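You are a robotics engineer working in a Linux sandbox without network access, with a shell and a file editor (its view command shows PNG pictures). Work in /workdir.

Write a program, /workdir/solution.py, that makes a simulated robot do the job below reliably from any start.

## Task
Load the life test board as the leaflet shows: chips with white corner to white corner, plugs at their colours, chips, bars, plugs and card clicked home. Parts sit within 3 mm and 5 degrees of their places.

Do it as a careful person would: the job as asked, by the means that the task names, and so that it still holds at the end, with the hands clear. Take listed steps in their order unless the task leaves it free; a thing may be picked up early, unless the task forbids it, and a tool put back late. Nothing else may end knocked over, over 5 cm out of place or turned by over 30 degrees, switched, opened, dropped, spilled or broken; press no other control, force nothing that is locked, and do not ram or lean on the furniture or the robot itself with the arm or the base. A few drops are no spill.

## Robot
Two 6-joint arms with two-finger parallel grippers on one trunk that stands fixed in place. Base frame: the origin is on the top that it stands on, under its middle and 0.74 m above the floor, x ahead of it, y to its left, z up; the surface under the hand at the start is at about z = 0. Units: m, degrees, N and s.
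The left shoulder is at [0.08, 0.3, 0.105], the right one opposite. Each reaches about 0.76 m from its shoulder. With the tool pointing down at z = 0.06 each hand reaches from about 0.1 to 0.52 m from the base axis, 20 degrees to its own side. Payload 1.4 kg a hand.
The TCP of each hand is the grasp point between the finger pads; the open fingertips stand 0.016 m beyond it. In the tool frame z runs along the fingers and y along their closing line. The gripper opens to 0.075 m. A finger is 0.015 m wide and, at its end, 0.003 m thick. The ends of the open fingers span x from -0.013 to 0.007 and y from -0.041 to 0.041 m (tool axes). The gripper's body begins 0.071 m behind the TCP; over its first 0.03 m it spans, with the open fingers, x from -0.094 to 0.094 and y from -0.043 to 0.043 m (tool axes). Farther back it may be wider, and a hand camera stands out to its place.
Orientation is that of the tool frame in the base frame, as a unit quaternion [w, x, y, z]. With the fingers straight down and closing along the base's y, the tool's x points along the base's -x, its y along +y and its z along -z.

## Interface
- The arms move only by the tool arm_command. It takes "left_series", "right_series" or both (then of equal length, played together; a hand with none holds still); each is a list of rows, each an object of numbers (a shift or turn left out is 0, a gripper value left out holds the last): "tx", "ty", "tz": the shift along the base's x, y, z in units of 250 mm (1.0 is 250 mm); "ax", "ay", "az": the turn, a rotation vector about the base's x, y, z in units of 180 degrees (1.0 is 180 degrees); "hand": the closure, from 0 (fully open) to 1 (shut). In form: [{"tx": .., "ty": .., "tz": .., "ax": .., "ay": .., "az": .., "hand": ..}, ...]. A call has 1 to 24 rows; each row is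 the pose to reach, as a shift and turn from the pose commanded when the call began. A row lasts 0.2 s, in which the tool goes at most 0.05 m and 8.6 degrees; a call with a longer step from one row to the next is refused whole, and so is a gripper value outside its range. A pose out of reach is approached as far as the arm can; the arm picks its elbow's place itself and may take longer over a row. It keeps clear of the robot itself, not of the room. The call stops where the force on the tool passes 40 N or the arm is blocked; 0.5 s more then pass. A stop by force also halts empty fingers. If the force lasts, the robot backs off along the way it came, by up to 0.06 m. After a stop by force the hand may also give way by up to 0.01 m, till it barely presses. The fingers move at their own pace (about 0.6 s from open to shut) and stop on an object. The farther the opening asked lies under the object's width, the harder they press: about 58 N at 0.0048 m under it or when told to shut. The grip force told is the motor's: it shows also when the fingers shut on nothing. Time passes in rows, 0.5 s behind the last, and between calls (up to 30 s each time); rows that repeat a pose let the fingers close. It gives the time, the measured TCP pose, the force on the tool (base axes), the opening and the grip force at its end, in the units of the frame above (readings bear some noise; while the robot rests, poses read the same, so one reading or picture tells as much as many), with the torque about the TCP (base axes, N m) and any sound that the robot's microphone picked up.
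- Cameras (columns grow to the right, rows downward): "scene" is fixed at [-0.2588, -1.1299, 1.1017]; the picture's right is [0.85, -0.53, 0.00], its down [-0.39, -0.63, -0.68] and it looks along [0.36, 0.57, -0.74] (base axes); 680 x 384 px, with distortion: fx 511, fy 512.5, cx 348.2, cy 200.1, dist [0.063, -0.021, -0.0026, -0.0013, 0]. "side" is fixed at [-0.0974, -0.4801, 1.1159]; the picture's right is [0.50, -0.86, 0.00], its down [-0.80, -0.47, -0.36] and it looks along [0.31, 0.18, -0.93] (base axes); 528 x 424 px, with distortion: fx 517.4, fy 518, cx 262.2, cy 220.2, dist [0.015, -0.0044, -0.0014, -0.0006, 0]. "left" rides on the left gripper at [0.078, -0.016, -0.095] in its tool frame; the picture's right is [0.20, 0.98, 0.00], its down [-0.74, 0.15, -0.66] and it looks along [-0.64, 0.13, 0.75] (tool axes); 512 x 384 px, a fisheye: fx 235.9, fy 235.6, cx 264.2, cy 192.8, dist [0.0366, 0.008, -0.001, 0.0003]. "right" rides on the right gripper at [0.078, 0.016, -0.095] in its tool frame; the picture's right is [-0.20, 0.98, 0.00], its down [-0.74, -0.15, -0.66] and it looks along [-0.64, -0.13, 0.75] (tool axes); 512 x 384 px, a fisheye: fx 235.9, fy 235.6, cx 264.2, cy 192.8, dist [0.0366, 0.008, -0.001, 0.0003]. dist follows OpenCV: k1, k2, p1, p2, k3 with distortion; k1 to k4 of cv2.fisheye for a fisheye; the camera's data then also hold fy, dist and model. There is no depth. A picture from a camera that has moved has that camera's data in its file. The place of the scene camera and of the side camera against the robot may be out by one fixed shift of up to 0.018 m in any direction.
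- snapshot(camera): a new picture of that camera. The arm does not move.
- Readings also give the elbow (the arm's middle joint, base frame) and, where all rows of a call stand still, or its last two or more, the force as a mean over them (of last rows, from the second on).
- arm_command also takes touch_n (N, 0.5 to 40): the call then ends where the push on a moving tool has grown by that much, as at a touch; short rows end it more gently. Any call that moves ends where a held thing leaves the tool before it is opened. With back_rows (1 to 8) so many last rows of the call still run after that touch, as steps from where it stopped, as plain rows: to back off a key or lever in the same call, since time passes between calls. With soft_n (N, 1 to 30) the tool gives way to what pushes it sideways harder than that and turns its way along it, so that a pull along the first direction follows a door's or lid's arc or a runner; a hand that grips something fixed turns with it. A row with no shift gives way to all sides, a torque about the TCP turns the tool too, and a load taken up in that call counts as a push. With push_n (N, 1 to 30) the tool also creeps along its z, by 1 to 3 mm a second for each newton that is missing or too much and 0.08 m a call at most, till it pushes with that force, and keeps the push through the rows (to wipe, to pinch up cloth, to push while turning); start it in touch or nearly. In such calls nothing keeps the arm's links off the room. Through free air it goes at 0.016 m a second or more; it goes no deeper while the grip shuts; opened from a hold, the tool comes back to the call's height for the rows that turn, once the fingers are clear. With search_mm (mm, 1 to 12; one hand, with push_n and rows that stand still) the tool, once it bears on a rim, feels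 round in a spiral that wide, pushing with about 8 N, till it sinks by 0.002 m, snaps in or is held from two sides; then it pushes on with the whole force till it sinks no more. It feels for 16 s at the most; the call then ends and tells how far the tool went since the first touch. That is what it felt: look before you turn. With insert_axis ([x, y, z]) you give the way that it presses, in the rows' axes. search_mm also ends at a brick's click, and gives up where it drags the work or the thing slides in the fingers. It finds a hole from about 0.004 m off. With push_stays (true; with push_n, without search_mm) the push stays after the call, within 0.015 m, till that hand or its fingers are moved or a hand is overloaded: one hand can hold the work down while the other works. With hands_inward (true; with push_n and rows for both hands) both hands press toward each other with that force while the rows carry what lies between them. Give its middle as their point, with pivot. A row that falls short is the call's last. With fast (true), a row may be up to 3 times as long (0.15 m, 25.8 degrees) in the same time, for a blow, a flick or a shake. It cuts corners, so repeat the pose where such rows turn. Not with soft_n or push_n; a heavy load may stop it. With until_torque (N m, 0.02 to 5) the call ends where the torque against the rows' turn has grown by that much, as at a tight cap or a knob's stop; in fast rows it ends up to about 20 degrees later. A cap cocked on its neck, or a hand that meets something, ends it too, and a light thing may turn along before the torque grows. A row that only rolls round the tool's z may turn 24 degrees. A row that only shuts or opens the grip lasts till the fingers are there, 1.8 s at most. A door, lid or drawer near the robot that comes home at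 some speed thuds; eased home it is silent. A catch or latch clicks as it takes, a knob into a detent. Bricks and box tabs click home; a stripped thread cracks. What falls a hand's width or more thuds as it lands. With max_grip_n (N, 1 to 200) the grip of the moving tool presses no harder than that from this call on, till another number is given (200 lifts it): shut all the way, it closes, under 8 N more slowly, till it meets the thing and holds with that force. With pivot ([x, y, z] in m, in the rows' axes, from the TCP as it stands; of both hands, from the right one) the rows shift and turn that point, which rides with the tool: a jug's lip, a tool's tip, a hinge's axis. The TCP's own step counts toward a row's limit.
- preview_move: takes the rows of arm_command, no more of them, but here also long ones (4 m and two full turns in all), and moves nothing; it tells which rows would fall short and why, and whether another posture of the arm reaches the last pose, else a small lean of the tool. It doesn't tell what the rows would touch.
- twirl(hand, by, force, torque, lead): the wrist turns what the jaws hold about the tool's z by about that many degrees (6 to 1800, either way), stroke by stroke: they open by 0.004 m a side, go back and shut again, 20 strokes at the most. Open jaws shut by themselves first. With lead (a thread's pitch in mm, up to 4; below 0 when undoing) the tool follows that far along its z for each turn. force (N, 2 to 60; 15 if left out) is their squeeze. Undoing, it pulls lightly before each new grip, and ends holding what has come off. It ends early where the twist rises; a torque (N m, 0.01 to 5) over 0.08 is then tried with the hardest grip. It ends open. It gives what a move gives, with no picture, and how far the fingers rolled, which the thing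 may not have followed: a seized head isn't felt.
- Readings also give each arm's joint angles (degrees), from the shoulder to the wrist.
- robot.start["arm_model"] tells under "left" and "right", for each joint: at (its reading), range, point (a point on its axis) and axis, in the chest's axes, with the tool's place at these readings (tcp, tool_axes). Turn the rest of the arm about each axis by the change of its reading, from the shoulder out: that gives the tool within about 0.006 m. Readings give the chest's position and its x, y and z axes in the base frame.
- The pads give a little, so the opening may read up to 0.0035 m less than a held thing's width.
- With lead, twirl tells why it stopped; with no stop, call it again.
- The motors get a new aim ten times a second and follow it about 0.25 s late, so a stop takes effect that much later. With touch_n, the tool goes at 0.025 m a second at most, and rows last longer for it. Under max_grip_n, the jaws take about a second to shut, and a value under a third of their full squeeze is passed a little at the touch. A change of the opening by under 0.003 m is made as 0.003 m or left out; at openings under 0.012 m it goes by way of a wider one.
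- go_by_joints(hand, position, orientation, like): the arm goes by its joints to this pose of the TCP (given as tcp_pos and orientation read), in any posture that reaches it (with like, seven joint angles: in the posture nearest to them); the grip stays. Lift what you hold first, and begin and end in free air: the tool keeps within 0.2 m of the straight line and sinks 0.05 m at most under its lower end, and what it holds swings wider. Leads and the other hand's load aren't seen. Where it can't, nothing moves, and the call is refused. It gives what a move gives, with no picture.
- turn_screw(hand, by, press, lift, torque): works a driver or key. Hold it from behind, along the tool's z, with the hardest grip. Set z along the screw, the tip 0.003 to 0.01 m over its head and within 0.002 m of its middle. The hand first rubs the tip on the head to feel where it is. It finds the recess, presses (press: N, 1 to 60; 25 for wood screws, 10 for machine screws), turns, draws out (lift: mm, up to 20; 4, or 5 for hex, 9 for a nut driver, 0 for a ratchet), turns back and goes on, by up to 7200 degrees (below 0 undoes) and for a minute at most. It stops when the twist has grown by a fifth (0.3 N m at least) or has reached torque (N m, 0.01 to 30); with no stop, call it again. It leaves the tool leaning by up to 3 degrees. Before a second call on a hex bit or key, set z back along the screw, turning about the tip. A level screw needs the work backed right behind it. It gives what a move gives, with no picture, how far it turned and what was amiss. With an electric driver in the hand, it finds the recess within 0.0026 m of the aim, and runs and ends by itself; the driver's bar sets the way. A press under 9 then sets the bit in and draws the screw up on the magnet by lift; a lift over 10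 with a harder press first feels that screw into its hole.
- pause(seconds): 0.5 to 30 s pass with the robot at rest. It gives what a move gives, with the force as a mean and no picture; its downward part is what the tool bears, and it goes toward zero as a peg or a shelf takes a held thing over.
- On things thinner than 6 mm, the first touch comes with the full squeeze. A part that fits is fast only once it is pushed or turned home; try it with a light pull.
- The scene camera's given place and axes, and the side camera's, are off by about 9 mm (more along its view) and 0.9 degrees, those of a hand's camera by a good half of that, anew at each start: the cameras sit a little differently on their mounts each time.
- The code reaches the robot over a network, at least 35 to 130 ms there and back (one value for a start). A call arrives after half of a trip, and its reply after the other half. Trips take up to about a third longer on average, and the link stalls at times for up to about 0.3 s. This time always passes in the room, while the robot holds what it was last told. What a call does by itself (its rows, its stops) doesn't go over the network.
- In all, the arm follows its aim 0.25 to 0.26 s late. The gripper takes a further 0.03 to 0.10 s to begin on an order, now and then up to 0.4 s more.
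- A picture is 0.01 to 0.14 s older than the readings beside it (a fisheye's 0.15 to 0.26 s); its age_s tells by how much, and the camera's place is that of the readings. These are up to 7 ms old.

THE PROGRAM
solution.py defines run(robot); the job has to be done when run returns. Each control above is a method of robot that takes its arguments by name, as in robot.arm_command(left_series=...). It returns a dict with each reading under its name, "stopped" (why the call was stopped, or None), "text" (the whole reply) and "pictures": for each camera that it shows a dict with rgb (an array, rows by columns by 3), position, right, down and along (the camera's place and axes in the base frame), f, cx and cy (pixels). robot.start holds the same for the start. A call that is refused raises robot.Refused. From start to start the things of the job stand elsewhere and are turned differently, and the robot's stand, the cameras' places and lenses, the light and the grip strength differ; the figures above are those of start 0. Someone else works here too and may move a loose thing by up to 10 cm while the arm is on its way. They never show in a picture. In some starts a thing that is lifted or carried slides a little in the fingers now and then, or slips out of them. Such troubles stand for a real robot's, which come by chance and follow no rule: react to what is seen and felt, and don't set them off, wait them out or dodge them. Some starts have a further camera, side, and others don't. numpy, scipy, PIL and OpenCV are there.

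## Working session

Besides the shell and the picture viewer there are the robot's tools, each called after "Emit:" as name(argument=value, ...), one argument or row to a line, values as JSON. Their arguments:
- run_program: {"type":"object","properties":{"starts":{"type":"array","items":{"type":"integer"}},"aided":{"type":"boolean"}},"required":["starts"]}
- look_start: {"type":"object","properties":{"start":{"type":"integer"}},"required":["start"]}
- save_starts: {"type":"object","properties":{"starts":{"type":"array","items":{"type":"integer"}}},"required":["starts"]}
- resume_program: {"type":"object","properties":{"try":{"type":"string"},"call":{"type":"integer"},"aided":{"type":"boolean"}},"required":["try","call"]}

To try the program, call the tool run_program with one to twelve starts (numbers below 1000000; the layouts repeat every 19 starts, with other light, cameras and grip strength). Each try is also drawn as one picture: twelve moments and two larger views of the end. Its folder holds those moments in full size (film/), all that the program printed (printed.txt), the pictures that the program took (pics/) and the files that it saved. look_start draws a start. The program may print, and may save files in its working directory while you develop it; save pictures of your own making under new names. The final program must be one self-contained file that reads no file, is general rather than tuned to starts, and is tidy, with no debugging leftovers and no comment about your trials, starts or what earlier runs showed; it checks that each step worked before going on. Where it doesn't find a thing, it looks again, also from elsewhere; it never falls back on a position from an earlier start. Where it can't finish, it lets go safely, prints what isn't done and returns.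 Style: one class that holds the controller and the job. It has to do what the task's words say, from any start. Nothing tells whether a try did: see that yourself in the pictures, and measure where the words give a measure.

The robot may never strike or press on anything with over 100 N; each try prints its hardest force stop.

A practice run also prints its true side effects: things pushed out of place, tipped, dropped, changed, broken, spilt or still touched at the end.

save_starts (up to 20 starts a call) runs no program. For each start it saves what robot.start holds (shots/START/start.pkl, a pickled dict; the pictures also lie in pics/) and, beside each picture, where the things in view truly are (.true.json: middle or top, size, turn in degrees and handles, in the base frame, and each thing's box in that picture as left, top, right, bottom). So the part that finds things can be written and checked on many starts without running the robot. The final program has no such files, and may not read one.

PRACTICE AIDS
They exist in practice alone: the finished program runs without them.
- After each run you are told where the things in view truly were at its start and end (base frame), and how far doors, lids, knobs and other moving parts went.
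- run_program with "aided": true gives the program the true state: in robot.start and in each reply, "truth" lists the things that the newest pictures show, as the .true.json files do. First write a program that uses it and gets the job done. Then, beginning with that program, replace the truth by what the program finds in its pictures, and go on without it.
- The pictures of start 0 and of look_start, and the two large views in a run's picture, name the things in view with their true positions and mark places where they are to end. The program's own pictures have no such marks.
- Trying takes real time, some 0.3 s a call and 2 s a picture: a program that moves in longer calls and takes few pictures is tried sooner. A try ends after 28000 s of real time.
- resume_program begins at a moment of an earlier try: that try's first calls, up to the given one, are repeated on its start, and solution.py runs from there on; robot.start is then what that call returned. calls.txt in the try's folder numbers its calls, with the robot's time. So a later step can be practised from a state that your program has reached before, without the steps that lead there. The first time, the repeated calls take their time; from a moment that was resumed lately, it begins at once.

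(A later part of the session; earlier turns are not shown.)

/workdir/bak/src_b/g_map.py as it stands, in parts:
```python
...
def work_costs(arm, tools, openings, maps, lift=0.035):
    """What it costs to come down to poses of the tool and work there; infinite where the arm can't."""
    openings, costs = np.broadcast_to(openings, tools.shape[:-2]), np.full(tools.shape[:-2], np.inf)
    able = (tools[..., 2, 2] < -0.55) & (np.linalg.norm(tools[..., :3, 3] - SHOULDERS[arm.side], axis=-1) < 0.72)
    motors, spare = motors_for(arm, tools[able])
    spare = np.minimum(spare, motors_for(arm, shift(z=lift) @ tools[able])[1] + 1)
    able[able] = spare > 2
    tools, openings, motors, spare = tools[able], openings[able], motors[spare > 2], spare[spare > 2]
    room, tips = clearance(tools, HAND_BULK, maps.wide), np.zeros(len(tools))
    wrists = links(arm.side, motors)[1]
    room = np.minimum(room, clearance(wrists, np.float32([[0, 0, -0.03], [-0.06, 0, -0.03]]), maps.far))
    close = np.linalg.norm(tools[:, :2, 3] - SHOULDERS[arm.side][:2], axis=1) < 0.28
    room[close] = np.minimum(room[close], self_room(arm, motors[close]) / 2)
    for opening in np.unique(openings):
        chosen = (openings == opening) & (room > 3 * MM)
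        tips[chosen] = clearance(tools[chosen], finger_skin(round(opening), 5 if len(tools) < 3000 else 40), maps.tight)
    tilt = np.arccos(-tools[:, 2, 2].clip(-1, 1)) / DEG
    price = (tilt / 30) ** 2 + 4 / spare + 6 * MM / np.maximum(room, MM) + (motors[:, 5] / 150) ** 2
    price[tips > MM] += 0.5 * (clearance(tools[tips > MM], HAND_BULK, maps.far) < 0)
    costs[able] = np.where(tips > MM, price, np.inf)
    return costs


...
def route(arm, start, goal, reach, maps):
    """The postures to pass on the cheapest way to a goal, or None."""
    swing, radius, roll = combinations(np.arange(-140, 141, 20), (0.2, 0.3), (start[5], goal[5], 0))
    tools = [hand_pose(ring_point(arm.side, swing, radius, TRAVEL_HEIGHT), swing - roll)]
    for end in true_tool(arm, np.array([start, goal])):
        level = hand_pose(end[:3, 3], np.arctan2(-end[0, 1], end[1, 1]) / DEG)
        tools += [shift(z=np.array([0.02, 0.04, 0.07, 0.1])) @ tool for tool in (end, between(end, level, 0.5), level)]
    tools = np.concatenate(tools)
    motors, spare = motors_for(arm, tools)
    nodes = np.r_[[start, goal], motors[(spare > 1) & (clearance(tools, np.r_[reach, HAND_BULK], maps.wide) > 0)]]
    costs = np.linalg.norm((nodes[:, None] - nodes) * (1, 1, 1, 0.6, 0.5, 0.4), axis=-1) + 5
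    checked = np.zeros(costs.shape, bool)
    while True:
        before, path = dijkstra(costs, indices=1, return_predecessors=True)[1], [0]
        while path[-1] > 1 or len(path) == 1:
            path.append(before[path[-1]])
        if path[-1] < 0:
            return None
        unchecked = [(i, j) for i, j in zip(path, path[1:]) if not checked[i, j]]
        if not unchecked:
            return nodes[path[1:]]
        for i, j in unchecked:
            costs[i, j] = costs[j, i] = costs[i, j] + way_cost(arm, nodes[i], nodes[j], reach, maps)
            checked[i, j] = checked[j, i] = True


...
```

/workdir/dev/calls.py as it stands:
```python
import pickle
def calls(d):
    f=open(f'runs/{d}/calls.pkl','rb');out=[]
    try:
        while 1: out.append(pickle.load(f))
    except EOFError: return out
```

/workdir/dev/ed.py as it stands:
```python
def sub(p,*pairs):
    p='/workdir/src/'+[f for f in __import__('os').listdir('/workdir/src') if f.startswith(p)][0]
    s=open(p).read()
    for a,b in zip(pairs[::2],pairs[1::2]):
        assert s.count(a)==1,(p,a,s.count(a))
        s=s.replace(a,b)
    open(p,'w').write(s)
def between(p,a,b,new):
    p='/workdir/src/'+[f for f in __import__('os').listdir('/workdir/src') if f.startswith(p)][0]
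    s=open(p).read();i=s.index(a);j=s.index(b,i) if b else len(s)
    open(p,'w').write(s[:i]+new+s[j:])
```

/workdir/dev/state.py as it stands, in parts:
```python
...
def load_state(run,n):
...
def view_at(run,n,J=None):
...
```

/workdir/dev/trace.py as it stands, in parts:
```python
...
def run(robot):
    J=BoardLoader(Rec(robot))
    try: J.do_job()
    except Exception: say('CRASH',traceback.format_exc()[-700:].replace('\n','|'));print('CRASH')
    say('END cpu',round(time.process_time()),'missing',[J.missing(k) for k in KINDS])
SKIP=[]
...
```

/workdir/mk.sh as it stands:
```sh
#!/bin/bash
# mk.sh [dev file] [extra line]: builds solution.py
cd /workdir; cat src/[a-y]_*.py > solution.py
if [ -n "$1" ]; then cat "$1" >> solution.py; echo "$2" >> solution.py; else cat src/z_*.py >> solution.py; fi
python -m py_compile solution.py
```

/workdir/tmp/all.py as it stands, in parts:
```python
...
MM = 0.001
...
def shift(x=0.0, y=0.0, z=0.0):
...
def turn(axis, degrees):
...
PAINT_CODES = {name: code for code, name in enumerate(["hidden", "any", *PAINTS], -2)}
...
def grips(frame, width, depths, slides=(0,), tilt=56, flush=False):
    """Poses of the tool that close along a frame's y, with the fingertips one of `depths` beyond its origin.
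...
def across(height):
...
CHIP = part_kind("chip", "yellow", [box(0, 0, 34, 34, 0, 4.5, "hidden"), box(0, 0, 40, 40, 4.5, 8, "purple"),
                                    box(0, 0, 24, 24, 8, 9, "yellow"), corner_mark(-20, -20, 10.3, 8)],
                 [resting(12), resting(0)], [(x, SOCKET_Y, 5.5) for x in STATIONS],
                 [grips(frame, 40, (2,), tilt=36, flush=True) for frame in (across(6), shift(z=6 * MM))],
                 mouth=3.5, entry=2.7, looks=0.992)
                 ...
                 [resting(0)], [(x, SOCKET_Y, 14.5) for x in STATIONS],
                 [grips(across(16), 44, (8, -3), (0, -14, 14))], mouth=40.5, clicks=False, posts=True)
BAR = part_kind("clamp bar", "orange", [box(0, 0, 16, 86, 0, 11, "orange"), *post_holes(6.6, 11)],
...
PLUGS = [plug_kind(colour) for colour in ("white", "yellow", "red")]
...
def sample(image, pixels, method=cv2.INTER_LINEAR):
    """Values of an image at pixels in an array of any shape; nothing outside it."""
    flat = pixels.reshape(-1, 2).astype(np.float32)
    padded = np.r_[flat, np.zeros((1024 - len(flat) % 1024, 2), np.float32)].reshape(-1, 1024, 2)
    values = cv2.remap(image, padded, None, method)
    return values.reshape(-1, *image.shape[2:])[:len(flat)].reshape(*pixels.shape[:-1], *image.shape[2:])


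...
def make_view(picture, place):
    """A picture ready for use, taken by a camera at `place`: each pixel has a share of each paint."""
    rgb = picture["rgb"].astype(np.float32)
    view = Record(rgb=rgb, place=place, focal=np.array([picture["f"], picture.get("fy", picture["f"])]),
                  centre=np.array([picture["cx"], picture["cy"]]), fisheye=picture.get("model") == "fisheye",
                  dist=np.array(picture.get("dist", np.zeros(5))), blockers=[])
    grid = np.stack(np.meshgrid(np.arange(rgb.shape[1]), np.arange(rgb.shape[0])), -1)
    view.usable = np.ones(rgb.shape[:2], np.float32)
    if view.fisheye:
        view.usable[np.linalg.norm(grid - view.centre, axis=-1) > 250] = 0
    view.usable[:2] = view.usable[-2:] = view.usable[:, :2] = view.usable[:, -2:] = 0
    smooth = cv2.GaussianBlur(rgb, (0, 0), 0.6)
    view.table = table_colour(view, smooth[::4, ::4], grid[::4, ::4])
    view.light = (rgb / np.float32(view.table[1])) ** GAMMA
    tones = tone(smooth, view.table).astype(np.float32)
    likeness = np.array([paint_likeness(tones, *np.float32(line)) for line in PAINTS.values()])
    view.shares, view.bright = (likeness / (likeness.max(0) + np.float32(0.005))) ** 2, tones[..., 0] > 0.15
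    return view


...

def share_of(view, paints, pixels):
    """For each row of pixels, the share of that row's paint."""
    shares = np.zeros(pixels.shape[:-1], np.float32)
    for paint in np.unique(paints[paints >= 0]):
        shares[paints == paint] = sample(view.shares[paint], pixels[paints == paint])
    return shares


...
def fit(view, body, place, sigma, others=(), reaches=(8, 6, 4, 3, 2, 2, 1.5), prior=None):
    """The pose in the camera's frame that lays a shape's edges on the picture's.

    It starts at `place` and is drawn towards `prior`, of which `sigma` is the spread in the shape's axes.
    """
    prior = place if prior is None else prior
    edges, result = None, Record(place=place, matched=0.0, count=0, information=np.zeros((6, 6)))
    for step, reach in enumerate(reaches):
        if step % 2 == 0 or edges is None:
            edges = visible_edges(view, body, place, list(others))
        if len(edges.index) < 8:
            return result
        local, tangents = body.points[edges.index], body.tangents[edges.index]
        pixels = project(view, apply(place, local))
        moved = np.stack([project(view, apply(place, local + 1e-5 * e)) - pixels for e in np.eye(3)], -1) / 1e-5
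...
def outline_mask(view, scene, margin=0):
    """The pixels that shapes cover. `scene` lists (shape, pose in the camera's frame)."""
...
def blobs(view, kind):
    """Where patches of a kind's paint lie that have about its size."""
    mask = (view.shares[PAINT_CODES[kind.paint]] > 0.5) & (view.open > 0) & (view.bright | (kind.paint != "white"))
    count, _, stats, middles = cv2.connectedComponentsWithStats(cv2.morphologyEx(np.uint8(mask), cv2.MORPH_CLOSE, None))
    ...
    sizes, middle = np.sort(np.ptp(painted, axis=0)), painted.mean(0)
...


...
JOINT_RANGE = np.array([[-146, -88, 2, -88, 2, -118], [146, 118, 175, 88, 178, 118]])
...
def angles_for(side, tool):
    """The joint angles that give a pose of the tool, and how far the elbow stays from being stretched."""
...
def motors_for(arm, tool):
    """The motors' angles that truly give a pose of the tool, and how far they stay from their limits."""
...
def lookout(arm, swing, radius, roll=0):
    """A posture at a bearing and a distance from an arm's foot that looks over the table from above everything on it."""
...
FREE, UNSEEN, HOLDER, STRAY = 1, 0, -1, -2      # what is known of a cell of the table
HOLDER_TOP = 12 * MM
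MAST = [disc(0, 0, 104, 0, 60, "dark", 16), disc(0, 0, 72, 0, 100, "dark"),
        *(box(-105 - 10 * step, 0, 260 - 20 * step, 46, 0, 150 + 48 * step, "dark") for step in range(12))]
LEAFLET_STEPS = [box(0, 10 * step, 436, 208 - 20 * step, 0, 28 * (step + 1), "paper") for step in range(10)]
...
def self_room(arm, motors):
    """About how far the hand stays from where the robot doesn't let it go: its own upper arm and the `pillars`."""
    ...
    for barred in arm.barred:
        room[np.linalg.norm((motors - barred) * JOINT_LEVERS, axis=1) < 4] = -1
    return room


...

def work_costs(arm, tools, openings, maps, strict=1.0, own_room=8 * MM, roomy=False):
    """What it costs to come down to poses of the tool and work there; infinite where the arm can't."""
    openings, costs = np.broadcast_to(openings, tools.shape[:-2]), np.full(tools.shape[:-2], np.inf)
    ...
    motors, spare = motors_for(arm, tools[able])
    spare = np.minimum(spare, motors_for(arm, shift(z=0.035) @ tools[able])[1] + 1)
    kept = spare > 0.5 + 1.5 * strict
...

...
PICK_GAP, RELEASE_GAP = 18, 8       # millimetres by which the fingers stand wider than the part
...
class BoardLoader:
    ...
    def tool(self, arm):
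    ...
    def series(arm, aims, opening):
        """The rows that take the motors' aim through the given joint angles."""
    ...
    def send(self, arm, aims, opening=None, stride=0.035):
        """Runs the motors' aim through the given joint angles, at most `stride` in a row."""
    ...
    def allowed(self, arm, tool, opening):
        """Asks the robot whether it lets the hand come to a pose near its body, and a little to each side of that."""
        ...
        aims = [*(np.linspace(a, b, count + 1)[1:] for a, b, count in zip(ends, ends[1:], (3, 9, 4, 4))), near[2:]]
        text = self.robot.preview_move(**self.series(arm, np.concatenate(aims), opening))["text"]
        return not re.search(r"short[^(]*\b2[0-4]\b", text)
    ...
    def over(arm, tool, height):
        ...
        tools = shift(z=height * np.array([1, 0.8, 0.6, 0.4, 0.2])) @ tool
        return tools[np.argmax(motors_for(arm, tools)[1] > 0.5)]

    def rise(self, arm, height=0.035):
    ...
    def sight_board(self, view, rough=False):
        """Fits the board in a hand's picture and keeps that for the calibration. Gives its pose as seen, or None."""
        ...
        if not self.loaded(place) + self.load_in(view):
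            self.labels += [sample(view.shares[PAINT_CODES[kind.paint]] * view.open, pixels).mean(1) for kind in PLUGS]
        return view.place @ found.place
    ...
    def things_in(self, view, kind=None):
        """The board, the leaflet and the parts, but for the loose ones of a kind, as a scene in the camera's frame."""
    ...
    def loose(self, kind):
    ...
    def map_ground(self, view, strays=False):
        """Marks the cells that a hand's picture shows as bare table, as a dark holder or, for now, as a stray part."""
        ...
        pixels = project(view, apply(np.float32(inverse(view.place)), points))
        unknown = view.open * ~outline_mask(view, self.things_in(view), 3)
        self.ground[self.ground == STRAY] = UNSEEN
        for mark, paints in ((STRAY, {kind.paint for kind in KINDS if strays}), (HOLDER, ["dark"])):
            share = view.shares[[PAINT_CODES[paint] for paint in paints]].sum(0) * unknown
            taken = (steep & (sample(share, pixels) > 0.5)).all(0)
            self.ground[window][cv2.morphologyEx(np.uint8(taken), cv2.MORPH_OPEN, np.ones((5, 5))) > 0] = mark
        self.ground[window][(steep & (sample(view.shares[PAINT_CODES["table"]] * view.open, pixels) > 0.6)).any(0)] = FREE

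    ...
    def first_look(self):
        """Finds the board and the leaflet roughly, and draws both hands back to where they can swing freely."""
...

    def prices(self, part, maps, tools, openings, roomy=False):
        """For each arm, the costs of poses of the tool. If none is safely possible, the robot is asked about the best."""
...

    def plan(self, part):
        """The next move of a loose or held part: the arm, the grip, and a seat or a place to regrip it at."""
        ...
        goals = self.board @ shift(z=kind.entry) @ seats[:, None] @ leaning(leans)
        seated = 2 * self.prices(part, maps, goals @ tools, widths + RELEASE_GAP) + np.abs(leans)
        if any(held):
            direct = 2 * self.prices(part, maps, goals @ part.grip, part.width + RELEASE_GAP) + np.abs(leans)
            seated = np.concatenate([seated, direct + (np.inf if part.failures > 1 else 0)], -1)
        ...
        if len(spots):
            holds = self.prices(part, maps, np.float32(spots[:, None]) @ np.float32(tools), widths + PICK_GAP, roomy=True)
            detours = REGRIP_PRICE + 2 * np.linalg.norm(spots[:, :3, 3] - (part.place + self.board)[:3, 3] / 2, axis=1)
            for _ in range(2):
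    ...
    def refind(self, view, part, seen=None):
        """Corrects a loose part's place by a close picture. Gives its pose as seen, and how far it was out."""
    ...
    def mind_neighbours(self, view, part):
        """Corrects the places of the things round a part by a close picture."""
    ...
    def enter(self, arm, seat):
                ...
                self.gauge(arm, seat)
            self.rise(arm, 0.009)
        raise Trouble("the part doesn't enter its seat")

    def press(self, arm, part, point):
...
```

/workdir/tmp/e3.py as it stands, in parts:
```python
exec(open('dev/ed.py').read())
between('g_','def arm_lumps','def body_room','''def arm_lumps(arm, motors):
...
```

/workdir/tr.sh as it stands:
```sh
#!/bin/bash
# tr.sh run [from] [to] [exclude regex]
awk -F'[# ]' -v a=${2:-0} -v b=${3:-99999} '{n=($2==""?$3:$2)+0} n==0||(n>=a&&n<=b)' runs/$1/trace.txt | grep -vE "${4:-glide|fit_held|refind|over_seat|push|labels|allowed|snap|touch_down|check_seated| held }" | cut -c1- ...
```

```bash
cd /workdir && grep -n "shares" src/*.py | cut -c1-170 && cat > tmp/e4.py <<'EOF'
exec(open('dev/ed.py').read())
sub('d_','''    """Values of an image at pixels in an array of any shape; nothing outside it."""''','''    """Values of an image at pixels in an array of any shape; nothing outside it. Bytes count from 0 to 1."""''',
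'''    values = cv2.remap(image, padded, None, method)
''','''    values = cv2.remap(image, padded, None, method) / np.float32(255 if image.dtype == np.uint8 else 1)
''','''    view.shares, view.bright = (likeness / (likeness.max(0) + np.float32(0.005))) ** 2, tones[..., 0] > 0.15
''','''    view.shares = np.uint8(255.5 * (likeness / (likeness.max(0) + np.float32(0.005))) ** 2)
    view.bright = tones[..., 0] > 0.15
''','Record(rgb=rgb, place','Record(place')
sub('e_','(view.shares[PAINT_CODES[kind.paint]] > 0.5)','(view.shares[PAINT_CODES[kind.paint]] > 127)')
sub('n_','sample(view.shares[PAINT_CODES[kind.paint]] * view.open, pixels).mean(1) for kind in PLUGS','sample(open_share(view, [kind.paint]), pixels).mean(1) for kind in PLUGS',
'''        unknown = view.open * ~outline_mask(view, self.things_in(view), 3)
''','''        unknown = ~outline_mask(view, self.things_in(view), 3)
''','''            share = view.shares[[PAINT_CODES[paint] for paint in paints]].sum(0) * unknown
            taken = (steep & (sample(share, pixels) > 0.5)).all(0)
''','''            taken = (steep & (sample(open_share(view, paints) * unknown, pixels) > 0.5)).all(0)
''','sample(view.shares[PAINT_CODES["table"]] * view.open, pixels)','sample(open_share(view, ["table"]), pixels)')
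sub('d_','''def share_of(view''','''def open_share(view, paints):
    """Each pixel's share of some paints, where the fingers aren't in the way."""
    return view.shares[[PAINT_CODES[paint] for paint in paints]].sum(0, np.float32) * view.open / 255


def share_of(view''')
sub('c_','[grips(across(16), 44, (8, -3), (0, -14, 14))]','[grips(across(16), 44, (8, -3), (0, -11, 11, -20, 20))]')
sub('g_','def work_costs(arm, tools, openings, maps, strict=1.0, own_room=8 * MM, roomy=False):','def work_costs(arm, tools, openings, maps, strict=1.0, own_room=8 * MM, roomy=False, lift=0.035):',
'"""What it costs to come down to poses of the tool and work there;','"""What it costs to come down from a `lift` to poses of the tool and work there;','shift(z=0.035) @ tools[able]','shift(z=lift) @ tools[able]')
between('o_','    def prices','    def plan','''    def prices(self, part, maps, tools, openings, **terms):
        """For each arm, the costs of poses of the tool. If none is safely possible, the robot is asked about the best."""
        def costs(own_room):
            return np.array([work_costs(arm, tools, openings, its_maps, 0.3 if arm.held is part else 1, own_room, **terms)
                             for arm, its_maps in zip(self.arms, maps)])

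        prices = costs(8 * MM)
        if np.isinf(prices).all() and "roomy" not in terms:
            daring = costs(-12 * MM)
            for index in zip(*np.unravel_index(np.argsort(daring, None)[:min(60, np.isfinite(daring).sum())], daring.shape)):
                if self.allowed(self.arms[index[0]], tools[index[1:]], np.broadcast_to(openings, daring.shape)[index]):
                    prices[index] = daring[index]
        return prices + self.setbacks * self.chance.random(prices.shape)

''')
sub('o_','''        seated = 2 * self.prices(part, maps, goals @ tools, widths + RELEASE_GAP) + np.abs(leans)
''','''        lift = max(0.035, kind.mouth + 0.018)
        seated = 2 * self.prices(part, maps, goals @ tools, widths + RELEASE_GAP, lift=lift) + np.abs(leans)
''','part.width + RELEASE_GAP) + np.abs(leans)','part.width + RELEASE_GAP, lift=lift) + np.abs(leans)')
sub('m_','''        return tools[np.argmax(motors_for(arm, tools)[1] > 0.5)]
''','''        motors, spare = motors_for(arm, tools)
        return tools[np.argmax((spare > 0.5) & (self_room(arm, motors) > BARRED))]
''')
sub('g_','axis=1) < 4] = -1','axis=1) < 4] = BARRED','''HOLDER_TOP = 12 * MM
''','''HOLDER_TOP = 12 * MM
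BARRED = -1                                     # the room at a posture that the robot has refused
''')
sub('p_','''            self.rise(arm, 0.009)
        raise Trouble''','''            self.rise(arm, 0.009)
        part.failures += 1
        raise Trouble''')
EOF
python tmp/e4.py && sed -i "s/say('END cpu',round(time.process_time()),/say('END cpu',round(time.process_time()),'MB',__import__('resource').getrusage(0).ru_maxrss>>10,/" dev/trace.py && cat >> pre.py <<'EOF'
_mv=make_view
def make_view(picture,place):
    v=_mv(picture,place);v.rgb=picture['rgb'].astype(np.float32);return v
EOF
sed -i 's/np.einsum(.khw,kc->hwc.,v.shares,C)+(1-v.shares.sum(0))/np.einsum("khw,kc->hwc",v.shares\/255,C)+(1-v.shares.sum(0)\/255).clip(0)/' pre.py; ./mk.sh dev/trace.py && python - <<'EOF'
exec(open('pre.py').read()); exec(open('dev/state.py').read())
import resource
J,arm,v=view_at('025_start77',131)
p=[p for p in J.loose(CHIP) if abs(p.place[1,3]+.195)<.01][0]
print(J.refind(v,p)[1],p.score); J.map_ground(v,True); J.mind_neighbours(v,p); print(J.sight_board(v) is None)
m0=resource.getrusage(0).ru_maxrss>>10;t=time.time();m=J.plan(J.loose(PLUGS[0])[0]);print(m.price,time.time()-t,m0,resource.getrusage(0).ru_maxrss>>10)
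EOF
```

```text
src/a_geom.py:69:def between(first, second, shares):
src/a_geom.py:71:    return first @ from_twist(np.multiply.outer(shares, to_twist(inverse(first) @ second)))
src/d_vision.py:65:    view.shares, view.bright = (likeness / (likeness.max(0) + np.float32(0.005))) ** 2, tones[..., 0] > 0.15
src/d_vision.py:99:    shares = np.zeros(pixels.shape[:-1], np.float32)
src/d_vision.py:101:        shares[paints == paint] = sample(view.shares[paint], pixels[paints == paint])
src/d_vision.py:102:    return shares
src/e_search.py:32:        return sample(view.shares[paint], pixels) * sample(view.open, pixels)
src/e_search.py:42:        plain = np.max([sample(view.shares[PAINT_CODES[name]], pixels) for name in ("table", "dark", "green")], axis=0)
src/e_search.py:76:    mask = (view.shares[PAINT_CODES[kind.paint]] > 0.5) & (view.open > 0) & (view.bright | (kind.paint != "white"))
src/n_see.py:45:            self.labels += [sample(view.shares[PAINT_CODES[kind.paint]] * view.open, pixels).mean(1) for kind in PLUGS]
src/n_see.py:115:            share = view.shares[[PAINT_CODES[paint] for paint in paints]].sum(0) * unknown
src/n_see.py:118:        self.ground[window][(steep & (sample(view.shares[PAINT_CODES["table"]] * view.open, pixels) > 0.6)).any(0)] = FREE
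0.0016151768909466683 0.7916849737477349
False
17.086052709474796 6.333870887756348 299 1280
```

```bash
cd /workdir && cat > tmp/e5.py <<'EOF'
exec(open('dev/ed.py').read())
sub('o_','''            holds = self.prices(part, maps, np.float32(spots[:, None]) @ np.float32(tools), widths + PICK_GAP, roomy=True)
''','''            holds = np.concatenate([self.prices(part, maps, some[:, None] @ tools, widths + PICK_GAP, roomy=True)
                                    for some in np.split(spots, range(100, len(spots), 100))], 1)
''')
EOF
python tmp/e5.py; ./mk.sh dev/trace.py && python - <<'EOF'
exec(open('pre.py').read()); exec(open('dev/state.py').read())
import resource
J=load_state('025_start77',131)
m0=resource.getrusage(0).ru_maxrss>>10;t=time.time();m=J.plan(J.loose(PLUGS[0])[0]);print(m.price,time.time()-t,m0,resource.getrusage(0).ru_maxrss>>10)
EOF
rm -rf runs/025_start{76,79,81,86,87,89,101} runs/00* runs/01[0-5]*
```

```text
17.086053597637008 5.488450527191162 96 359
```

Emit:
run_program(
  starts=[81,86,87,88,90,91],
)

```text
start 81: the program ran to its end; ended at 447 s after 324 calls; force stops 0; side effects: none; picture: runs/026_start81/film.png
truly, at the start (base frame, m): heat sink middle [0.049, 0.087, 0.013], turned -150.0 degrees; heat sink middle [0.077, -0.143, 0.013], turned -113.0 degrees; heat sink middle [0.453, 0.211, 0.013], turned 146.0 degrees; ceramic chip middle [0.185, -0.082, 0.017], turned 33.0 degrees; clamp bar middle [0.54, 0.508, 0.006], turned 32.0 degrees; red load plug middle [0.67, 0.279, 0.007], turned -143.0 degrees; ceramic chip middle [0.248, -0.041, 0.017], turned 33.0 degrees; clamp bar middle [0.549, 0.584, 0.006], turned 38.0 degrees; yellow load plug middle [0.581, 0.323, 0.007], turned 118.0 degrees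; ceramic chip middle [0.311, 0.0, 0.017], turned 33.0 degrees; clamp bar middle [0.633, 0.58, 0.006], turned 56.0 degrees; white load plug middle [0.664, 0.356, 0.007], turned -149.0 degrees; pattern card middle [0.494, 0.444, 0.032], turned 67.0 degrees; card block middle [0.493, 0.443, 0.007], turned 67.0 degrees; plug carrier middle [0.605, 0.435, 0.005], turned 45.0 degrees; chip stand middle [0.248, -0.041, 0.006], turned 33.0 degrees
truly, at the end (base frame, m): heat sink middle [0.049, 0.087, 0.013], turned -150.0 degrees; heat sink middle [0.077, -0.143, 0.013], turned -113.0 degrees; heat sink middle [0.453, 0.211, 0.013], turned 146.0 degrees; ceramic chip middle [0.349, 0.287, 0.028], turned 45.0 degrees; clamp bar middle [0.54, 0.508, 0.006], turned 32.0 degrees; red load plug middle [0.67, 0.279, 0.007], turned -143.0 degrees; ceramic chip middle [0.406, 0.344, 0.028], turned 45.0 degrees; clamp bar middle [0.549, 0.584, 0.006], turned 38.0 degrees; yellow load plug middle [0.581, 0.323, 0.007], turned 118.0 degrees; ceramic chip middle [0.293, 0.231, 0.028], turned 45.0 degrees; clamp bar middle [0.633, 0.58, 0.006], turned 56.0 degrees; white load plug middle [0.664, 0.356, 0.007], turned -149.0 degrees; pattern card middle [0.494, 0.444, 0.032], turned 67.0 degrees; card block middle [0.493, 0.443, 0.007], turned 67.0 degrees; board leaflet middle [0.221, 0.589, 0.133], turned 24.0 degrees; plug carrier middle [0.605, 0.435, 0.005], turned 45.0 degrees
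Not done: 3 x heat sink
Not done: 3 x clamp bar
Not done: 1 x white plug
Not done: 1 x yellow plug
Not done: 1 x red plug
Not done: 1 x pattern card

start 86: the program ran to its end; ended at 1434 s after 1692 calls; force stops 0; side effects: none; picture: runs/026_start86/film.png
truly, at the start (base frame, m): heat sink middle [0.102, 0.028, 0.013], turned -7.0 degrees; heat sink middle [0.389, -0.129, 0.013], turned -67.0 degrees; heat sink middle [0.293, 0.095, 0.013], turned 103.0 degrees; ceramic chip middle [0.185, 0.18, 0.017], turned -90.0 degrees; clamp bar middle [0.271, -0.473, 0.006], turned -85.0 degrees; red load plug middle [0.027, -0.485, 0.007], turned -33.0 degrees; ceramic chip middle [0.185, 0.105, 0.017], turned -90.0 degrees; clamp bar middle [0.329, -0.55, 0.006], turned -117.0 degrees; yellow load plug middle [0.139, -0.358, 0.007], turned -36.0 degrees; ceramic chip middle [0.185, 0.03, 0.017], turned -90.0 degrees; clamp bar middle [0.241, -0.651, 0.006], turned -168.0 degrees; white load plug middle [0.107, -0.549, 0.007], turned 111.0 degrees; pattern card middle [0.321, -0.383, 0.032], turned -81.0 degrees; card block middle [0.32, -0.382, 0.007], turned -81.0 degrees; board leaflet middle [0.563, -0.221, 0.133], turned -93.0 degrees; chip stand middle [0.185, 0.105, 0.006], turned -90.0 degrees
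truly, at the end (base frame, m): heat sink middle [0.256, -0.28, 0.045], turned -90.0 degrees; heat sink middle [0.256, -0.2, 0.045], turned -90.0 degrees; heat sink middle [0.256, -0.12, 0.045], turned 90.0 degrees; clamp bar middle [0.256, -0.12, 0.064], turned -90.0 degrees; red load plug middle [0.027, -0.485, 0.007], turned -33.0 degrees; clamp bar middle [0.256, -0.28, 0.064], turned -90.0 degrees; yellow load plug middle [0.139, -0.358, 0.007], turned -36.0 degrees; clamp bar middle [0.256, -0.2, 0.064], turned -90.0 degrees; white load plug middle [0.189, -0.28, 0.032], turned 90.0 degrees; pattern card middle [0.321, -0.383, 0.032], turned -81.0 degrees; plug carrier middle [0.18, -0.485, 0.005], turned -90.0 degrees
Not done: 1 x yellow plug
Not done: 1 x red plug
Not done: 1 x pattern card

start 87: the program ran to its end; ended at 1955 s after 1639 calls; force stops 0; side effects: none; picture: runs/026_start87/film.png
truly, at the start (base frame, m): heat sink middle [0.264, 0.476, 0.013], turned -95.0 degrees; heat sink middle [0.321, 0.673, 0.013], turned -119.0 degrees; heat sink middle [0.35, 0.358, 0.013], turned 3.0 degrees; ceramic chip middle [0.107, 0.595, 0.017], turned -80.0 degrees; clamp bar middle [0.214, -0.087, 0.006], turned -85.0 degrees; red load plug middle [0.013, -0.16, 0.007], turned -78.0 degrees; ceramic chip middle [0.12, 0.521, 0.017], turned -80.0 degrees; clamp bar middle [0.3, -0.166, 0.006], turned -99.0 degrees; yellow load plug middle [0.05, 0.138, 0.007], turned -96.0 degrees; ceramic chip middle [0.132, 0.447, 0.017], turned -80.0 degrees; clamp bar middle [0.248, -0.265, 0.006], turned -47.0 degrees; white load plug middle [0.057, -0.088, 0.007], turned 32.0 degrees; pattern card middle [0.255, 0.003, 0.032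], turned -72.0 degrees; board leaflet middle [0.525, 0.198, 0.133], turned -80.0 degrees; card block middle [0.255, 0.005, 0.007], turned -72.0 degrees; plug carrier middle [0.13, -0.085, 0.005], turned -90.0 degrees
truly, at the end (base frame, m): heat sink middle [0.205, 0.121, 0.045], turned -90.0 degrees; heat sink middle [0.207, 0.28, 0.045], turned 90.0 degrees; heat sink middle [0.205, 0.2, 0.045], turned 90.0 degrees; clamp bar middle [0.206, 0.28, 0.064], turned -89.0 degrees; red load plug middle [0.013, -0.16, 0.007], turned -78.0 degrees; clamp bar middle [0.206, 0.2, 0.064], turned -90.0 degrees; yellow load plug middle [0.05, 0.138, 0.007], turned -96.0 degrees; clamp bar middle [0.206, 0.12, 0.064], turned 90.0 degrees; white load plug middle [0.139, 0.12, 0.032], turned 89.0 degrees; pattern card middle [0.245, 0.478, 0.005], turned -57.0 degrees; chip stand middle [0.12, 0.521, 0.006], turned -80.0 degrees
Not done: 1 x yellow plug
Not done: 1 x red plug
Not done: 1 x pattern card

start 88: the program ran to its end; ended at 1443 s after 1344 calls; force stops 0; side effects: none; picture: runs/026_start88/film.png
truly, at the start (base frame, m): heat sink middle [0.389, 0.351, 0.013], turned -115.0 degrees; heat sink middle [0.331, 0.156, 0.013], turned 128.0 degrees; heat sink middle [0.367, 0.014, 0.013], turned -8.0 degrees; ceramic chip middle [0.217, 0.297, 0.017], turned -94.0 degrees; clamp bar middle [0.264, -0.304, 0.006], turned -73.0 degrees; red load plug middle [0.373, -0.398, 0.007], turned -171.0 degrees; ceramic chip middle [0.212, 0.222, 0.017], turned -94.0 degrees; clamp bar middle [0.431, -0.294, 0.006], turned -176.0 degrees; yellow load plug middle [0.002, -0.191, 0.007], turned -109.0 degrees; ceramic chip middle [0.208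, 0.148, 0.017], turned -94.0 degrees; clamp bar middle [0.231, -0.474, 0.006], turned 164.0 degrees; white load plug middle [0.137, -0.232, 0.007], turned 147.0 degrees; pattern card middle [0.357, -0.227, 0.032], turned -102.0 degrees; card block middle [0.358, -0.226, 0.007], turned -102.0 degrees; chip stand middle [0.212, 0.222, 0.006], turned -94.0 degrees; plug carrier middle [0.18, -0.335, 0.005], turned -90.0 degrees
truly, at the end (base frame, m): heat sink middle [0.255, 0.03, 0.045], turned -90.0 degrees; heat sink middle [0.256, -0.129, 0.045], turned 90.0 degrees; heat sink middle [0.256, -0.05, 0.045], turned -90.0 degrees; clamp bar middle [0.256, -0.13, 0.064], turned -90.0 degrees; red load plug middle [0.189, 0.03, 0.033], turned -90.0 degrees; clamp bar middle [0.256, 0.03, 0.064], turned -90.0 degrees; yellow load plug middle [0.189, -0.05, 0.033], turned -91.0 degrees; clamp bar middle [0.256, -0.05, 0.064], turned -90.0 degrees; white load plug middle [0.189, -0.13, 0.032], turned 90.0 degrees; pattern card middle [0.256, -0.184, 0.046], turned -90.0 degrees

start 90: the program ran to its end; ended at 2519 s after 3424 calls; force stops 0; side effects: none; picture: runs/026_start90/film.png
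truly, at the start (base frame, m): heat sink middle [0.442, 0.554, 0.013], turned -95.0 degrees; heat sink middle [-0.031, 0.502, 0.013], turned 80.0 degrees; heat sink middle [0.314, 0.401, 0.013], turned 141.0 degrees; ceramic chip middle [0.19, 0.605, 0.017], turned -96.0 degrees; clamp bar middle [0.315, -0.092, 0.006], turned -108.0 degrees; red load plug middle [-0.059, -0.082, 0.007], turned 26.0 degrees; ceramic chip middle [0.183, 0.53, 0.017], turned -96.0 degrees; clamp bar middle [0.225, -0.163, 0.006], turned 99.0 degrees; yellow load plug middle [0.062, 0.141, 0.007], turned 70.0 degrees; ceramic chip middle [0.175, 0.456, 0.017], turned -96.0 degrees; clamp bar middle [0.193, -0.262, 0.006], turned 95.0 degrees; white load plug middle [0.025, -0.096, 0.007], turned -30.0 degrees; pattern card middle [0.3, -0.018, 0.032], turned -123.0 degrees; board leaflet middle [0.508, 0.107, 0.133], turned -83.0 degrees; chip stand middle [0.183, 0.53, 0.006], turned -96.0 degrees; card block middle [0.301, -0.017, 0.007], turned -123.0 degrees
truly, at the end (base frame, m): heat sink middle [0.207, 0.28, 0.045], turned 90.0 degrees; heat sink middle [0.206, 0.12, 0.045], turned -90.0 degrees; heat sink middle [0.206, 0.199, 0.045], turned 90.0 degrees; clamp bar middle [0.206, 0.28, 0.064], turned -90.0 degrees; red load plug middle [-0.059, -0.082, 0.007], turned 26.0 degrees; clamp bar middle [0.206, 0.12, 0.064], turned 90.0 degrees; yellow load plug middle [0.139, 0.2, 0.032], turned -90.0 degrees; clamp bar middle [0.206, 0.2, 0.064], turned 90.0 degrees; white load plug middle [0.138, 0.12, 0.032], turned -89.0 degrees; pattern card middle [0.3, -0.018, 0.032], turned -123.0 degrees; chip stand middle [0.183, 0.53, 0.006], turned -96.0 degrees
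Not done: 1 x red plug
Not done: 1 x pattern card

start 91: the program ran to its end; ended at 2327 s after 2414 calls; force stops 0; side effects: none; picture: runs/026_start91/film.png
truly, at the start (base frame, m): heat sink middle [0.38, 0.646, 0.013], turned -157.0 degrees; heat sink middle [0.324, 0.468, 0.013], turned -94.0 degrees; heat sink middle [0.008, 0.546, 0.013], turned 78.0 degrees; ceramic chip middle [0.152, 0.624, 0.017], turned -90.0 degrees; clamp bar middle [0.264, -0.074, 0.006], turned -96.0 degrees; red load plug middle [-0.014, -0.119, 0.007], turned 155.0 degrees; ceramic chip middle [0.152, 0.549, 0.017], turned -90.0 degrees; clamp bar middle [0.26, -0.144, 0.006], turned -62.0 degrees; yellow load plug middle [0.108, 0.004, 0.007], turned -91.0 degrees; ceramic chip middle [0.152, 0.474, 0.017], turned -90.0 degrees; clamp bar middle [0.28, -0.237, 0.006], turned -15.0 degrees; white load plug middle [0.176, 0.025, 0.007], turned 95.0 degrees; pattern card middle [0.292, -0.024, 0.032], turned -91.0 degrees; board leaflet middle [0.509, 0.078, 0.133], turned -77.0 degrees; card block middle [0.292, -0.023, 0.007], turned -91.0 degrees; chip stand middle [0.152, 0.549, 0.006], turned -90.0 degrees
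truly, at the end (base frame, m): heat sink middle [0.206, 0.28, 0.045], turned -90.0 degrees; heat sink middle [0.206, 0.2, 0.045], turned -90.0 degrees; heat sink middle [0.205, 0.12, 0.045], turned -90.0 degrees; clamp bar middle [0.206, 0.12, 0.064], turned -90.0 degrees; red load plug middle [-0.014, -0.119, 0.007], turned 155.0 degrees; clamp bar middle [0.206, 0.28, 0.064], turned 90.0 degrees; yellow load plug middle [0.138, 0.2, 0.033], turned 90.0 degrees; clamp bar middle [0.206, 0.2, 0.064], turned 90.0 degrees; white load plug middle [0.138, 0.12, 0.033], turned -90.0 degrees; pattern card middle [0.292, -0.024, 0.032], turned -92.0 degrees; chip stand middle [0.152, 0.549, 0.006], turned -90.0 degrees
Not done: 1 x red plug
Not done: 1 x pattern card
```

```bash
cd /workdir; s(){ python sum.py $1 | grep -E "${2:-.}" | cut -c1-${3:-330} | head -${4:-8}; }; s 026_start81 "==|heat|END|survey" 260 6; s 026_start86:500:9999 "==|yellow|END" 300 5; s 026_start87 "==|white|yellow|END|pat" 300 9;  s 026_start90 "==|red|END" 400 7; s 026_start91 "==|red|END" 400 7
```

```text
== 026_start81
#65 survey 
#268 heat(77,-143,0,y67) 4.6L {#273 athe arm would meet the robot's body; short by} 
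#275 heat(77,-145,0,y66) 6.2L {#277 athe arm would meet the robot's body; short by} [#278 a pose is out of reach <send] 
#279 heat(77,-145,0,y66) 6.1L {#280 athe arm would meet the robot's body; short by} 
#283 heat(77,-145,0,y66) 7.9L {#284 athe arm would meet the robot's body; short by} 
== 026_start86
#563 yellow(148,-346,7,y-36) infL 
#695 yellow(148,-348,7,y-36) infL 
#827 yellow(148,-347,7,y-37) infL 
#959 yellow(148,-347,7,y-37) infL 
== 026_start87
#641 white(282,7,0,y17) 4.1L >SL9 rim11. rim10.8 rim10.8 rim11.2 rim6.7 rim6.7 rim6.6 rim6.6 rim6.6 rim6.8 p0.8 p1.4 p1. p0.6 p-0.4 p-0.4 [#792 the part doesn't enter its seat <enter] >TL9 
#803 white(295,490,0,y90) 4.5L [#807 the part needs another grip <pick] 
#808 white(290,510,0,y31) 4.4L >TL2 
#832 white(225,490,0,y30) 4.5L [#840 the part isn't where it was <refind] 
#913 white(51,-78,7,y32) 47.4R [#927 the fingers didn't close on the part <pick] 
#928 white(48,-78,7,y33) 44.1R [#941 the fingers didn't close on the part <pick] 
#942 white(45,-80,7,y40) 46.3R [#951 the part has moved <pick] 
#952 white(39,-75,7,y41) 44.8R >SR41 rim2.8 p-1.1 p-1.4 *snap 
== 026_start90
#2287 red(-63,-66,7,y26) infL 
#2419 red(-63,-66,7,y26) infL 
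#2552 red(-63,-66,7,y26) infL 
#2685 red(-63,-66,7,y26) infL 
#2818 red(-63,-66,7,y26) infL 
#2951 red(-63,-66,7,y26) infL 
== 026_start91
#1277 red(-9,-133,7,y156) infL 
#1409 red(-9,-133,7,y156) infL 
#1542 red(-9,-133,7,y157) infL 
#1675 red(-9,-133,7,y157) infL 
#1808 red(-9,-133,7,y156) infL 
#1941 red(-9,-133,7,y156) infL 
```

```bash
cd /workdir && for r in 026_start86 026_start90 026_start91 026_start88 026_start87; do echo $r $(grep -c "allowed True" runs/$r/trace.txt) $(grep -c "allowed False" runs/$r/trace.txt); done; W=200 ./tr.sh 026_start81 268 290 "labels|glide|refind|fit_held" | cut -c1-210 | head -12; cat > tmp/p1.py <<'EOF'
exec(open('pre.py').read()); exec(open('dev/state.py').read())
from collections import Counter
for run,a,b in (('026_start86',500,563),('026_start91',1215,1277)):
    C=calls(run);L=[c[2]['text'] for c in C[a:b+1] if c[0]=='preview_move']
    print(run,len(L))
    for t,n in Counter(re.sub(r'; short by.*','',re.sub(r'.*short: ','',t,flags=re.S))[:150] for t in L).most_common(6): print('  ',n,t)
EOF
python tmp/p1.py
```

```text
026_start86 0 540
026_start90 471 1171
026_start91 11 554
026_start88 8 112
026_start87 1 0
#268 t320 plan heat sink (77,-143,0,y67) price 4.6 left skew0 open62 w44 tilt 0>0 to (348,286,32,y45) seat
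 #273 arm_command {'left hand out of reach, approached as far as the arm can': "row 1 (row 1: the arm would meet the robot's body; short by 0.008 m and 1.0 degrees)"}
 REFUSED go_by_joints it found no way there; nothing moved
#275 t332 plan heat sink (77,-145,0,y66) price 6.2 left skew0 open62 w44 tilt 0>0 to (405,343,32,y-135) seat
 #277 arm_command {'left hand out of reach, approached as far as the arm can': "row 17 (row 17: the arm would meet the robot's body; short by 0.003 m and 1.0 degrees)"}
#278 TROUBLE Trouble('a pose is out of reach') < load step pick go_to travel send
#279 t347 plan heat sink (77,-145,0,y66) price 6.1 left skew0 open62 w44 tilt 0>0 to (405,343,32,y-135) seat
 #280 arm_command {'left hand out of reach, approached as far as the arm can': "row 4 (row 4: the arm would meet the robot's body; short by 0.017 m and 0.0 degrees)"}
 REFUSED go_by_joints it found no way there; nothing moved
#281 TROUBLE Trouble('a pose is out of reach') < load step pick go_to travel send
 #282 arm_command {'left hand out of reach, approached as far as the arm can': "row 1 (row 1: the arm would meet the robot's body; short by 0.011 m and 1.0 degrees)"}
 REFUSED go_by_joints it found no way there; nothing moved
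026_start86 60
   22 row 20, 21, 22, 23, 24 (row 20: the arm would meet the robot's body
   19 row 15, 16, 17, 18, 19, 20, 21, 22, 23, 24 (row 15: joint 6 at its end (1 is at the shoulder)
   13 row 14, 15, 16, 17, 18, 19, 20, 21, 22, 23, 24 (row 14: joint 6 at its end (1 is at the shoulder)
   2 row 17, 18, 19, 20, 21, 22, 23, 24 (row 17: the arm would meet the robot's body
   1 row 20, 22, 23, 24 (row 20: the arm would meet the robot's body
   1 row 16, 17, 18, 19, 20, 21, 22, 23, 24 (row 16: the arm would meet the robot's body
026_start91 60
   44 row 20, 21, 22, 23, 24 (row 20: the arm would meet the robot's body
   16 row 19, 20, 21, 22, 23, 24 (row 19: the arm would meet the robot's body
```

```bash
cd /workdir && grep "allowed True" runs/026_start90/trace.txt | awk '{print $5,int($8=="" ? 0 : substr($8,2)/20)*20}' | sort | uniq -c | head; cat > dev/probe4.py <<'EOF'
import pickle
def run(robot):
    J=BoardLoader(robot);J.first_look();L,R=J.arms;D=[]
    def probe(arm,t,lean=0,op=14,z=0,dy=0):
        xs=np.linspace(0.175,0.100,16);s=1 if arm is R else -1
        tools=shift(xs,0.28,0.0256+z*MM)@turn('y',lean)@shift(0,dy*MM,0.0125)@turn('z',90*s)@turn('y',180-t)@shift(-MM,0,-0.016)
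        if arm is L: tools=shift(xs,0.28,0.0256+z*MM)@turn('y',lean)@shift(0,dy*MM,0.0125)@turn('z',90)@turn('z',180*(t<0))@turn('x',0)@turn('y',180-abs(t))@turn('z',180*(abs(t)%2))@shift(-MM,0,-0.016)
        q,sp=angles_for(arm.side,tools);sp=np.minimum(sp,np.minimum(q-JOINT_RANGE[0],JOINT_RANGE[1]-q).min(-1))
        if sp[5]<0: return ' --'
        pre=lookout(arm,q[0,0]*0.7,0.25)
        aims=np.r_[np.linspace(arm.aim,pre,4)[1:],np.linspace(pre,q[0],6)[1:-1],q]
        text=robot.preview_move(**J.series(arm,aims,op))['text']
        m=re.search(r'\(row (\d+): (.*?);',text);D.append((arm.side,aims,op,J.arms[arm is L].aim,text))
        return ((str(round(xs[int(m[1])-8]*1000)) if int(m[1])>8 else '999')+('' if 'body' in m[2] else m[2][-1])) if m else ' 95'
    J.send(R,[lookout(R,-60,0.19)])
    for swing,r in ((124,.35),(145,.35),(100,.35),(124,.43)):
        J.send(L,[lookout(L,swing,0.19)]);J.send(L,[lookout(L,swing,r)])
        print('parked',swing,r)
        for lean,op,dy in ((0,14,0),(0,22,0),(0,22,-8),(10,22,0),(20,22,0)) if (swing,r)==(124,.35) else ((10,22,0),):
            print(' lean',lean,'op',op,'dy',dy,' | '.join(' '.join(probe(R,t,lean,op,z,dy) for z in (0,12,25,55)) for t in (28,35,42,49,56)))
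    J.send(L,[lookout(L,124,0.19)]);J.send(L,[lookout(L,0,0.19)]);print('left')
    for lean in (10,20):
        print(' lean',lean,' | '.join(f't{t} '+' '.join(probe(L,t,lean,22,z) for z in (0,25,55)) for t in (2,20,34,48,21,35,49,-20,-34,-48,-21,-35,-49)))
    pickle.dump(D,open('probe.pkl','wb'))
EOF
./mk.sh dev/probe4.py
```

```text
    104 left -20
    218 left -40
     35 left -60
      1 left -80
      1 left 0
     36 right 60
     76 right 80
```

Emit:
run_program(
  starts=[87],
)

```text
start 87: the program ran to its end; ended at 44 s after 177 calls; force stops 0; side effects: none; picture: runs/027_start87/film.png
truly, at the start (base frame, m): heat sink middle [0.264, 0.476, 0.013], turned -95.0 degrees; heat sink middle [0.321, 0.673, 0.013], turned -119.0 degrees; heat sink middle [0.35, 0.358, 0.013], turned 3.0 degrees; ceramic chip middle [0.107, 0.595, 0.017], turned -80.0 degrees; clamp bar middle [0.214, -0.087, 0.006], turned -85.0 degrees; red load plug middle [0.013, -0.16, 0.007], turned -78.0 degrees; ceramic chip middle [0.12, 0.521, 0.017], turned -80.0 degrees; clamp bar middle [0.3, -0.166, 0.006], turned -99.0 degrees; yellow load plug middle [0.05, 0.138, 0.007], turned -96.0 degrees; ceramic chip middle [0.132, 0.447, 0.017], turned -80.0 degrees; clamp bar middle [0.248, -0.265, 0.006], turned -47.0 degrees; white load plug middle [0.057, -0.088, 0.007], turned 32.0 degrees; pattern card middle [0.255, 0.003, 0.032], turned -72.0 degrees; board leaflet middle [0.525, 0.198, 0.133], turned -80.0 degrees; card block middle [0.255, 0.005, 0.007], turned -72.0 degrees; plug carrier middle [0.13, -0.085, 0.005], turned -90.0 degrees
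truly, at the end (base frame, m): heat sink middle [0.264, 0.476, 0.013], turned -95.0 degrees; heat sink middle [0.321, 0.673, 0.013], turned -119.0 degrees; heat sink middle [0.35, 0.358, 0.013], turned 3.0 degrees; ceramic chip middle [0.107, 0.595, 0.017], turned -80.0 degrees; clamp bar middle [0.214, -0.087, 0.006], turned -85.0 degrees; red load plug middle [0.013, -0.16, 0.007], turned -78.0 degrees; ceramic chip middle [0.12, 0.521, 0.017], turned -80.0 degrees; clamp bar middle [0.3, -0.166, 0.006], turned -99.0 degrees; yellow load plug middle [0.05, 0.138, 0.007], turned -96.0 degrees; ceramic chip middle [0.132, 0.447, 0.017], turned -80.0 degrees; clamp bar middle [0.248, -0.265, 0.006], turned -47.0 degrees; white load plug middle [0.057, -0.088, 0.007], turned 32.0 degrees; pattern card middle [0.255, 0.003, 0.032], turned -72.0 degrees; board leaflet middle [0.525, 0.198, 0.133], turned -80.0 degrees; chip stand middle [0.12, 0.521, 0.006], turned -80.0 degrees; card block middle [0.255, 0.005, 0.007], turned -72.0 degrees
parked 124 0.35
 lean 0 op 14 dy 0  --  --  --  -- | 140 140 135 125m | 140 140 135 125m | 145 135 135 120m | 150 135 135 120m
 lean 0 op 22 dy 0  --  --  --  -- | 140 140 135 125m | 140 140 135 125m | 145 135 135 120m | 150 135 135 120m
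 lean 0 op 22 dy -8 145m  --  --  -- | 140 135 135 115m | 140 135 135 115m | 145 135 135 115m | 150 135 135 110m
 lean 10 op 22 dy 0  --  --  --  -- | 135 135 125  -- | 135 135 130 120m | 135 135 130 115m | 135 135 130 115m
 lean 20 op 22 dy 0  --  --  --  -- | 130 130 110m  -- | 130 130 110m 110m | 130 130 110m 110m | 130 130 110m 110m
parked 145 0.35
 lean 10 op 22 dy 0  --  --  --  -- | 135 135 125  -- | 135 135 130 115m | 135 135 130 115m | 135 135 130 115m
parked 100 0.35
 lean 10 op 22 dy 0  --  --  --  -- | 140m 140m 140m  -- | 135 135 140m 125m | 135 135 140m 125m | 135 135 135 120m
parked 124 0.43
 lean 10 op 22 dy 0  --  --  --  -- | 135 135 125  -- | 135 135 130 120m | 135 135 130 120m | 135 135 130 120m
left
 lean 10 t2 165 165  -- | t20 165 160  -- | t34  --  --  -- | t48  --  --  -- | t21 155 155 155 | t35 145 150  -- | t49 150 145  -- | t-20 170 165  -- | t-34 170  --  -- | t-48  --  --  -- | t-21 165 165  -- | t-35 165 160  -- | t-49 165 165  --
 lean 20 t2 150 155  -- | t20 150  --  -- | t34  --  --  -- | t48  --  --  -- | t21 140 145  -- | t35 135 140  -- | t49 145 140  -- | t-20 155 155  -- | t-34 155  --  -- | t-48  --  --  -- | t-21 155 155  -- | t-35 150 155  -- | t-49 155 155  --
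```

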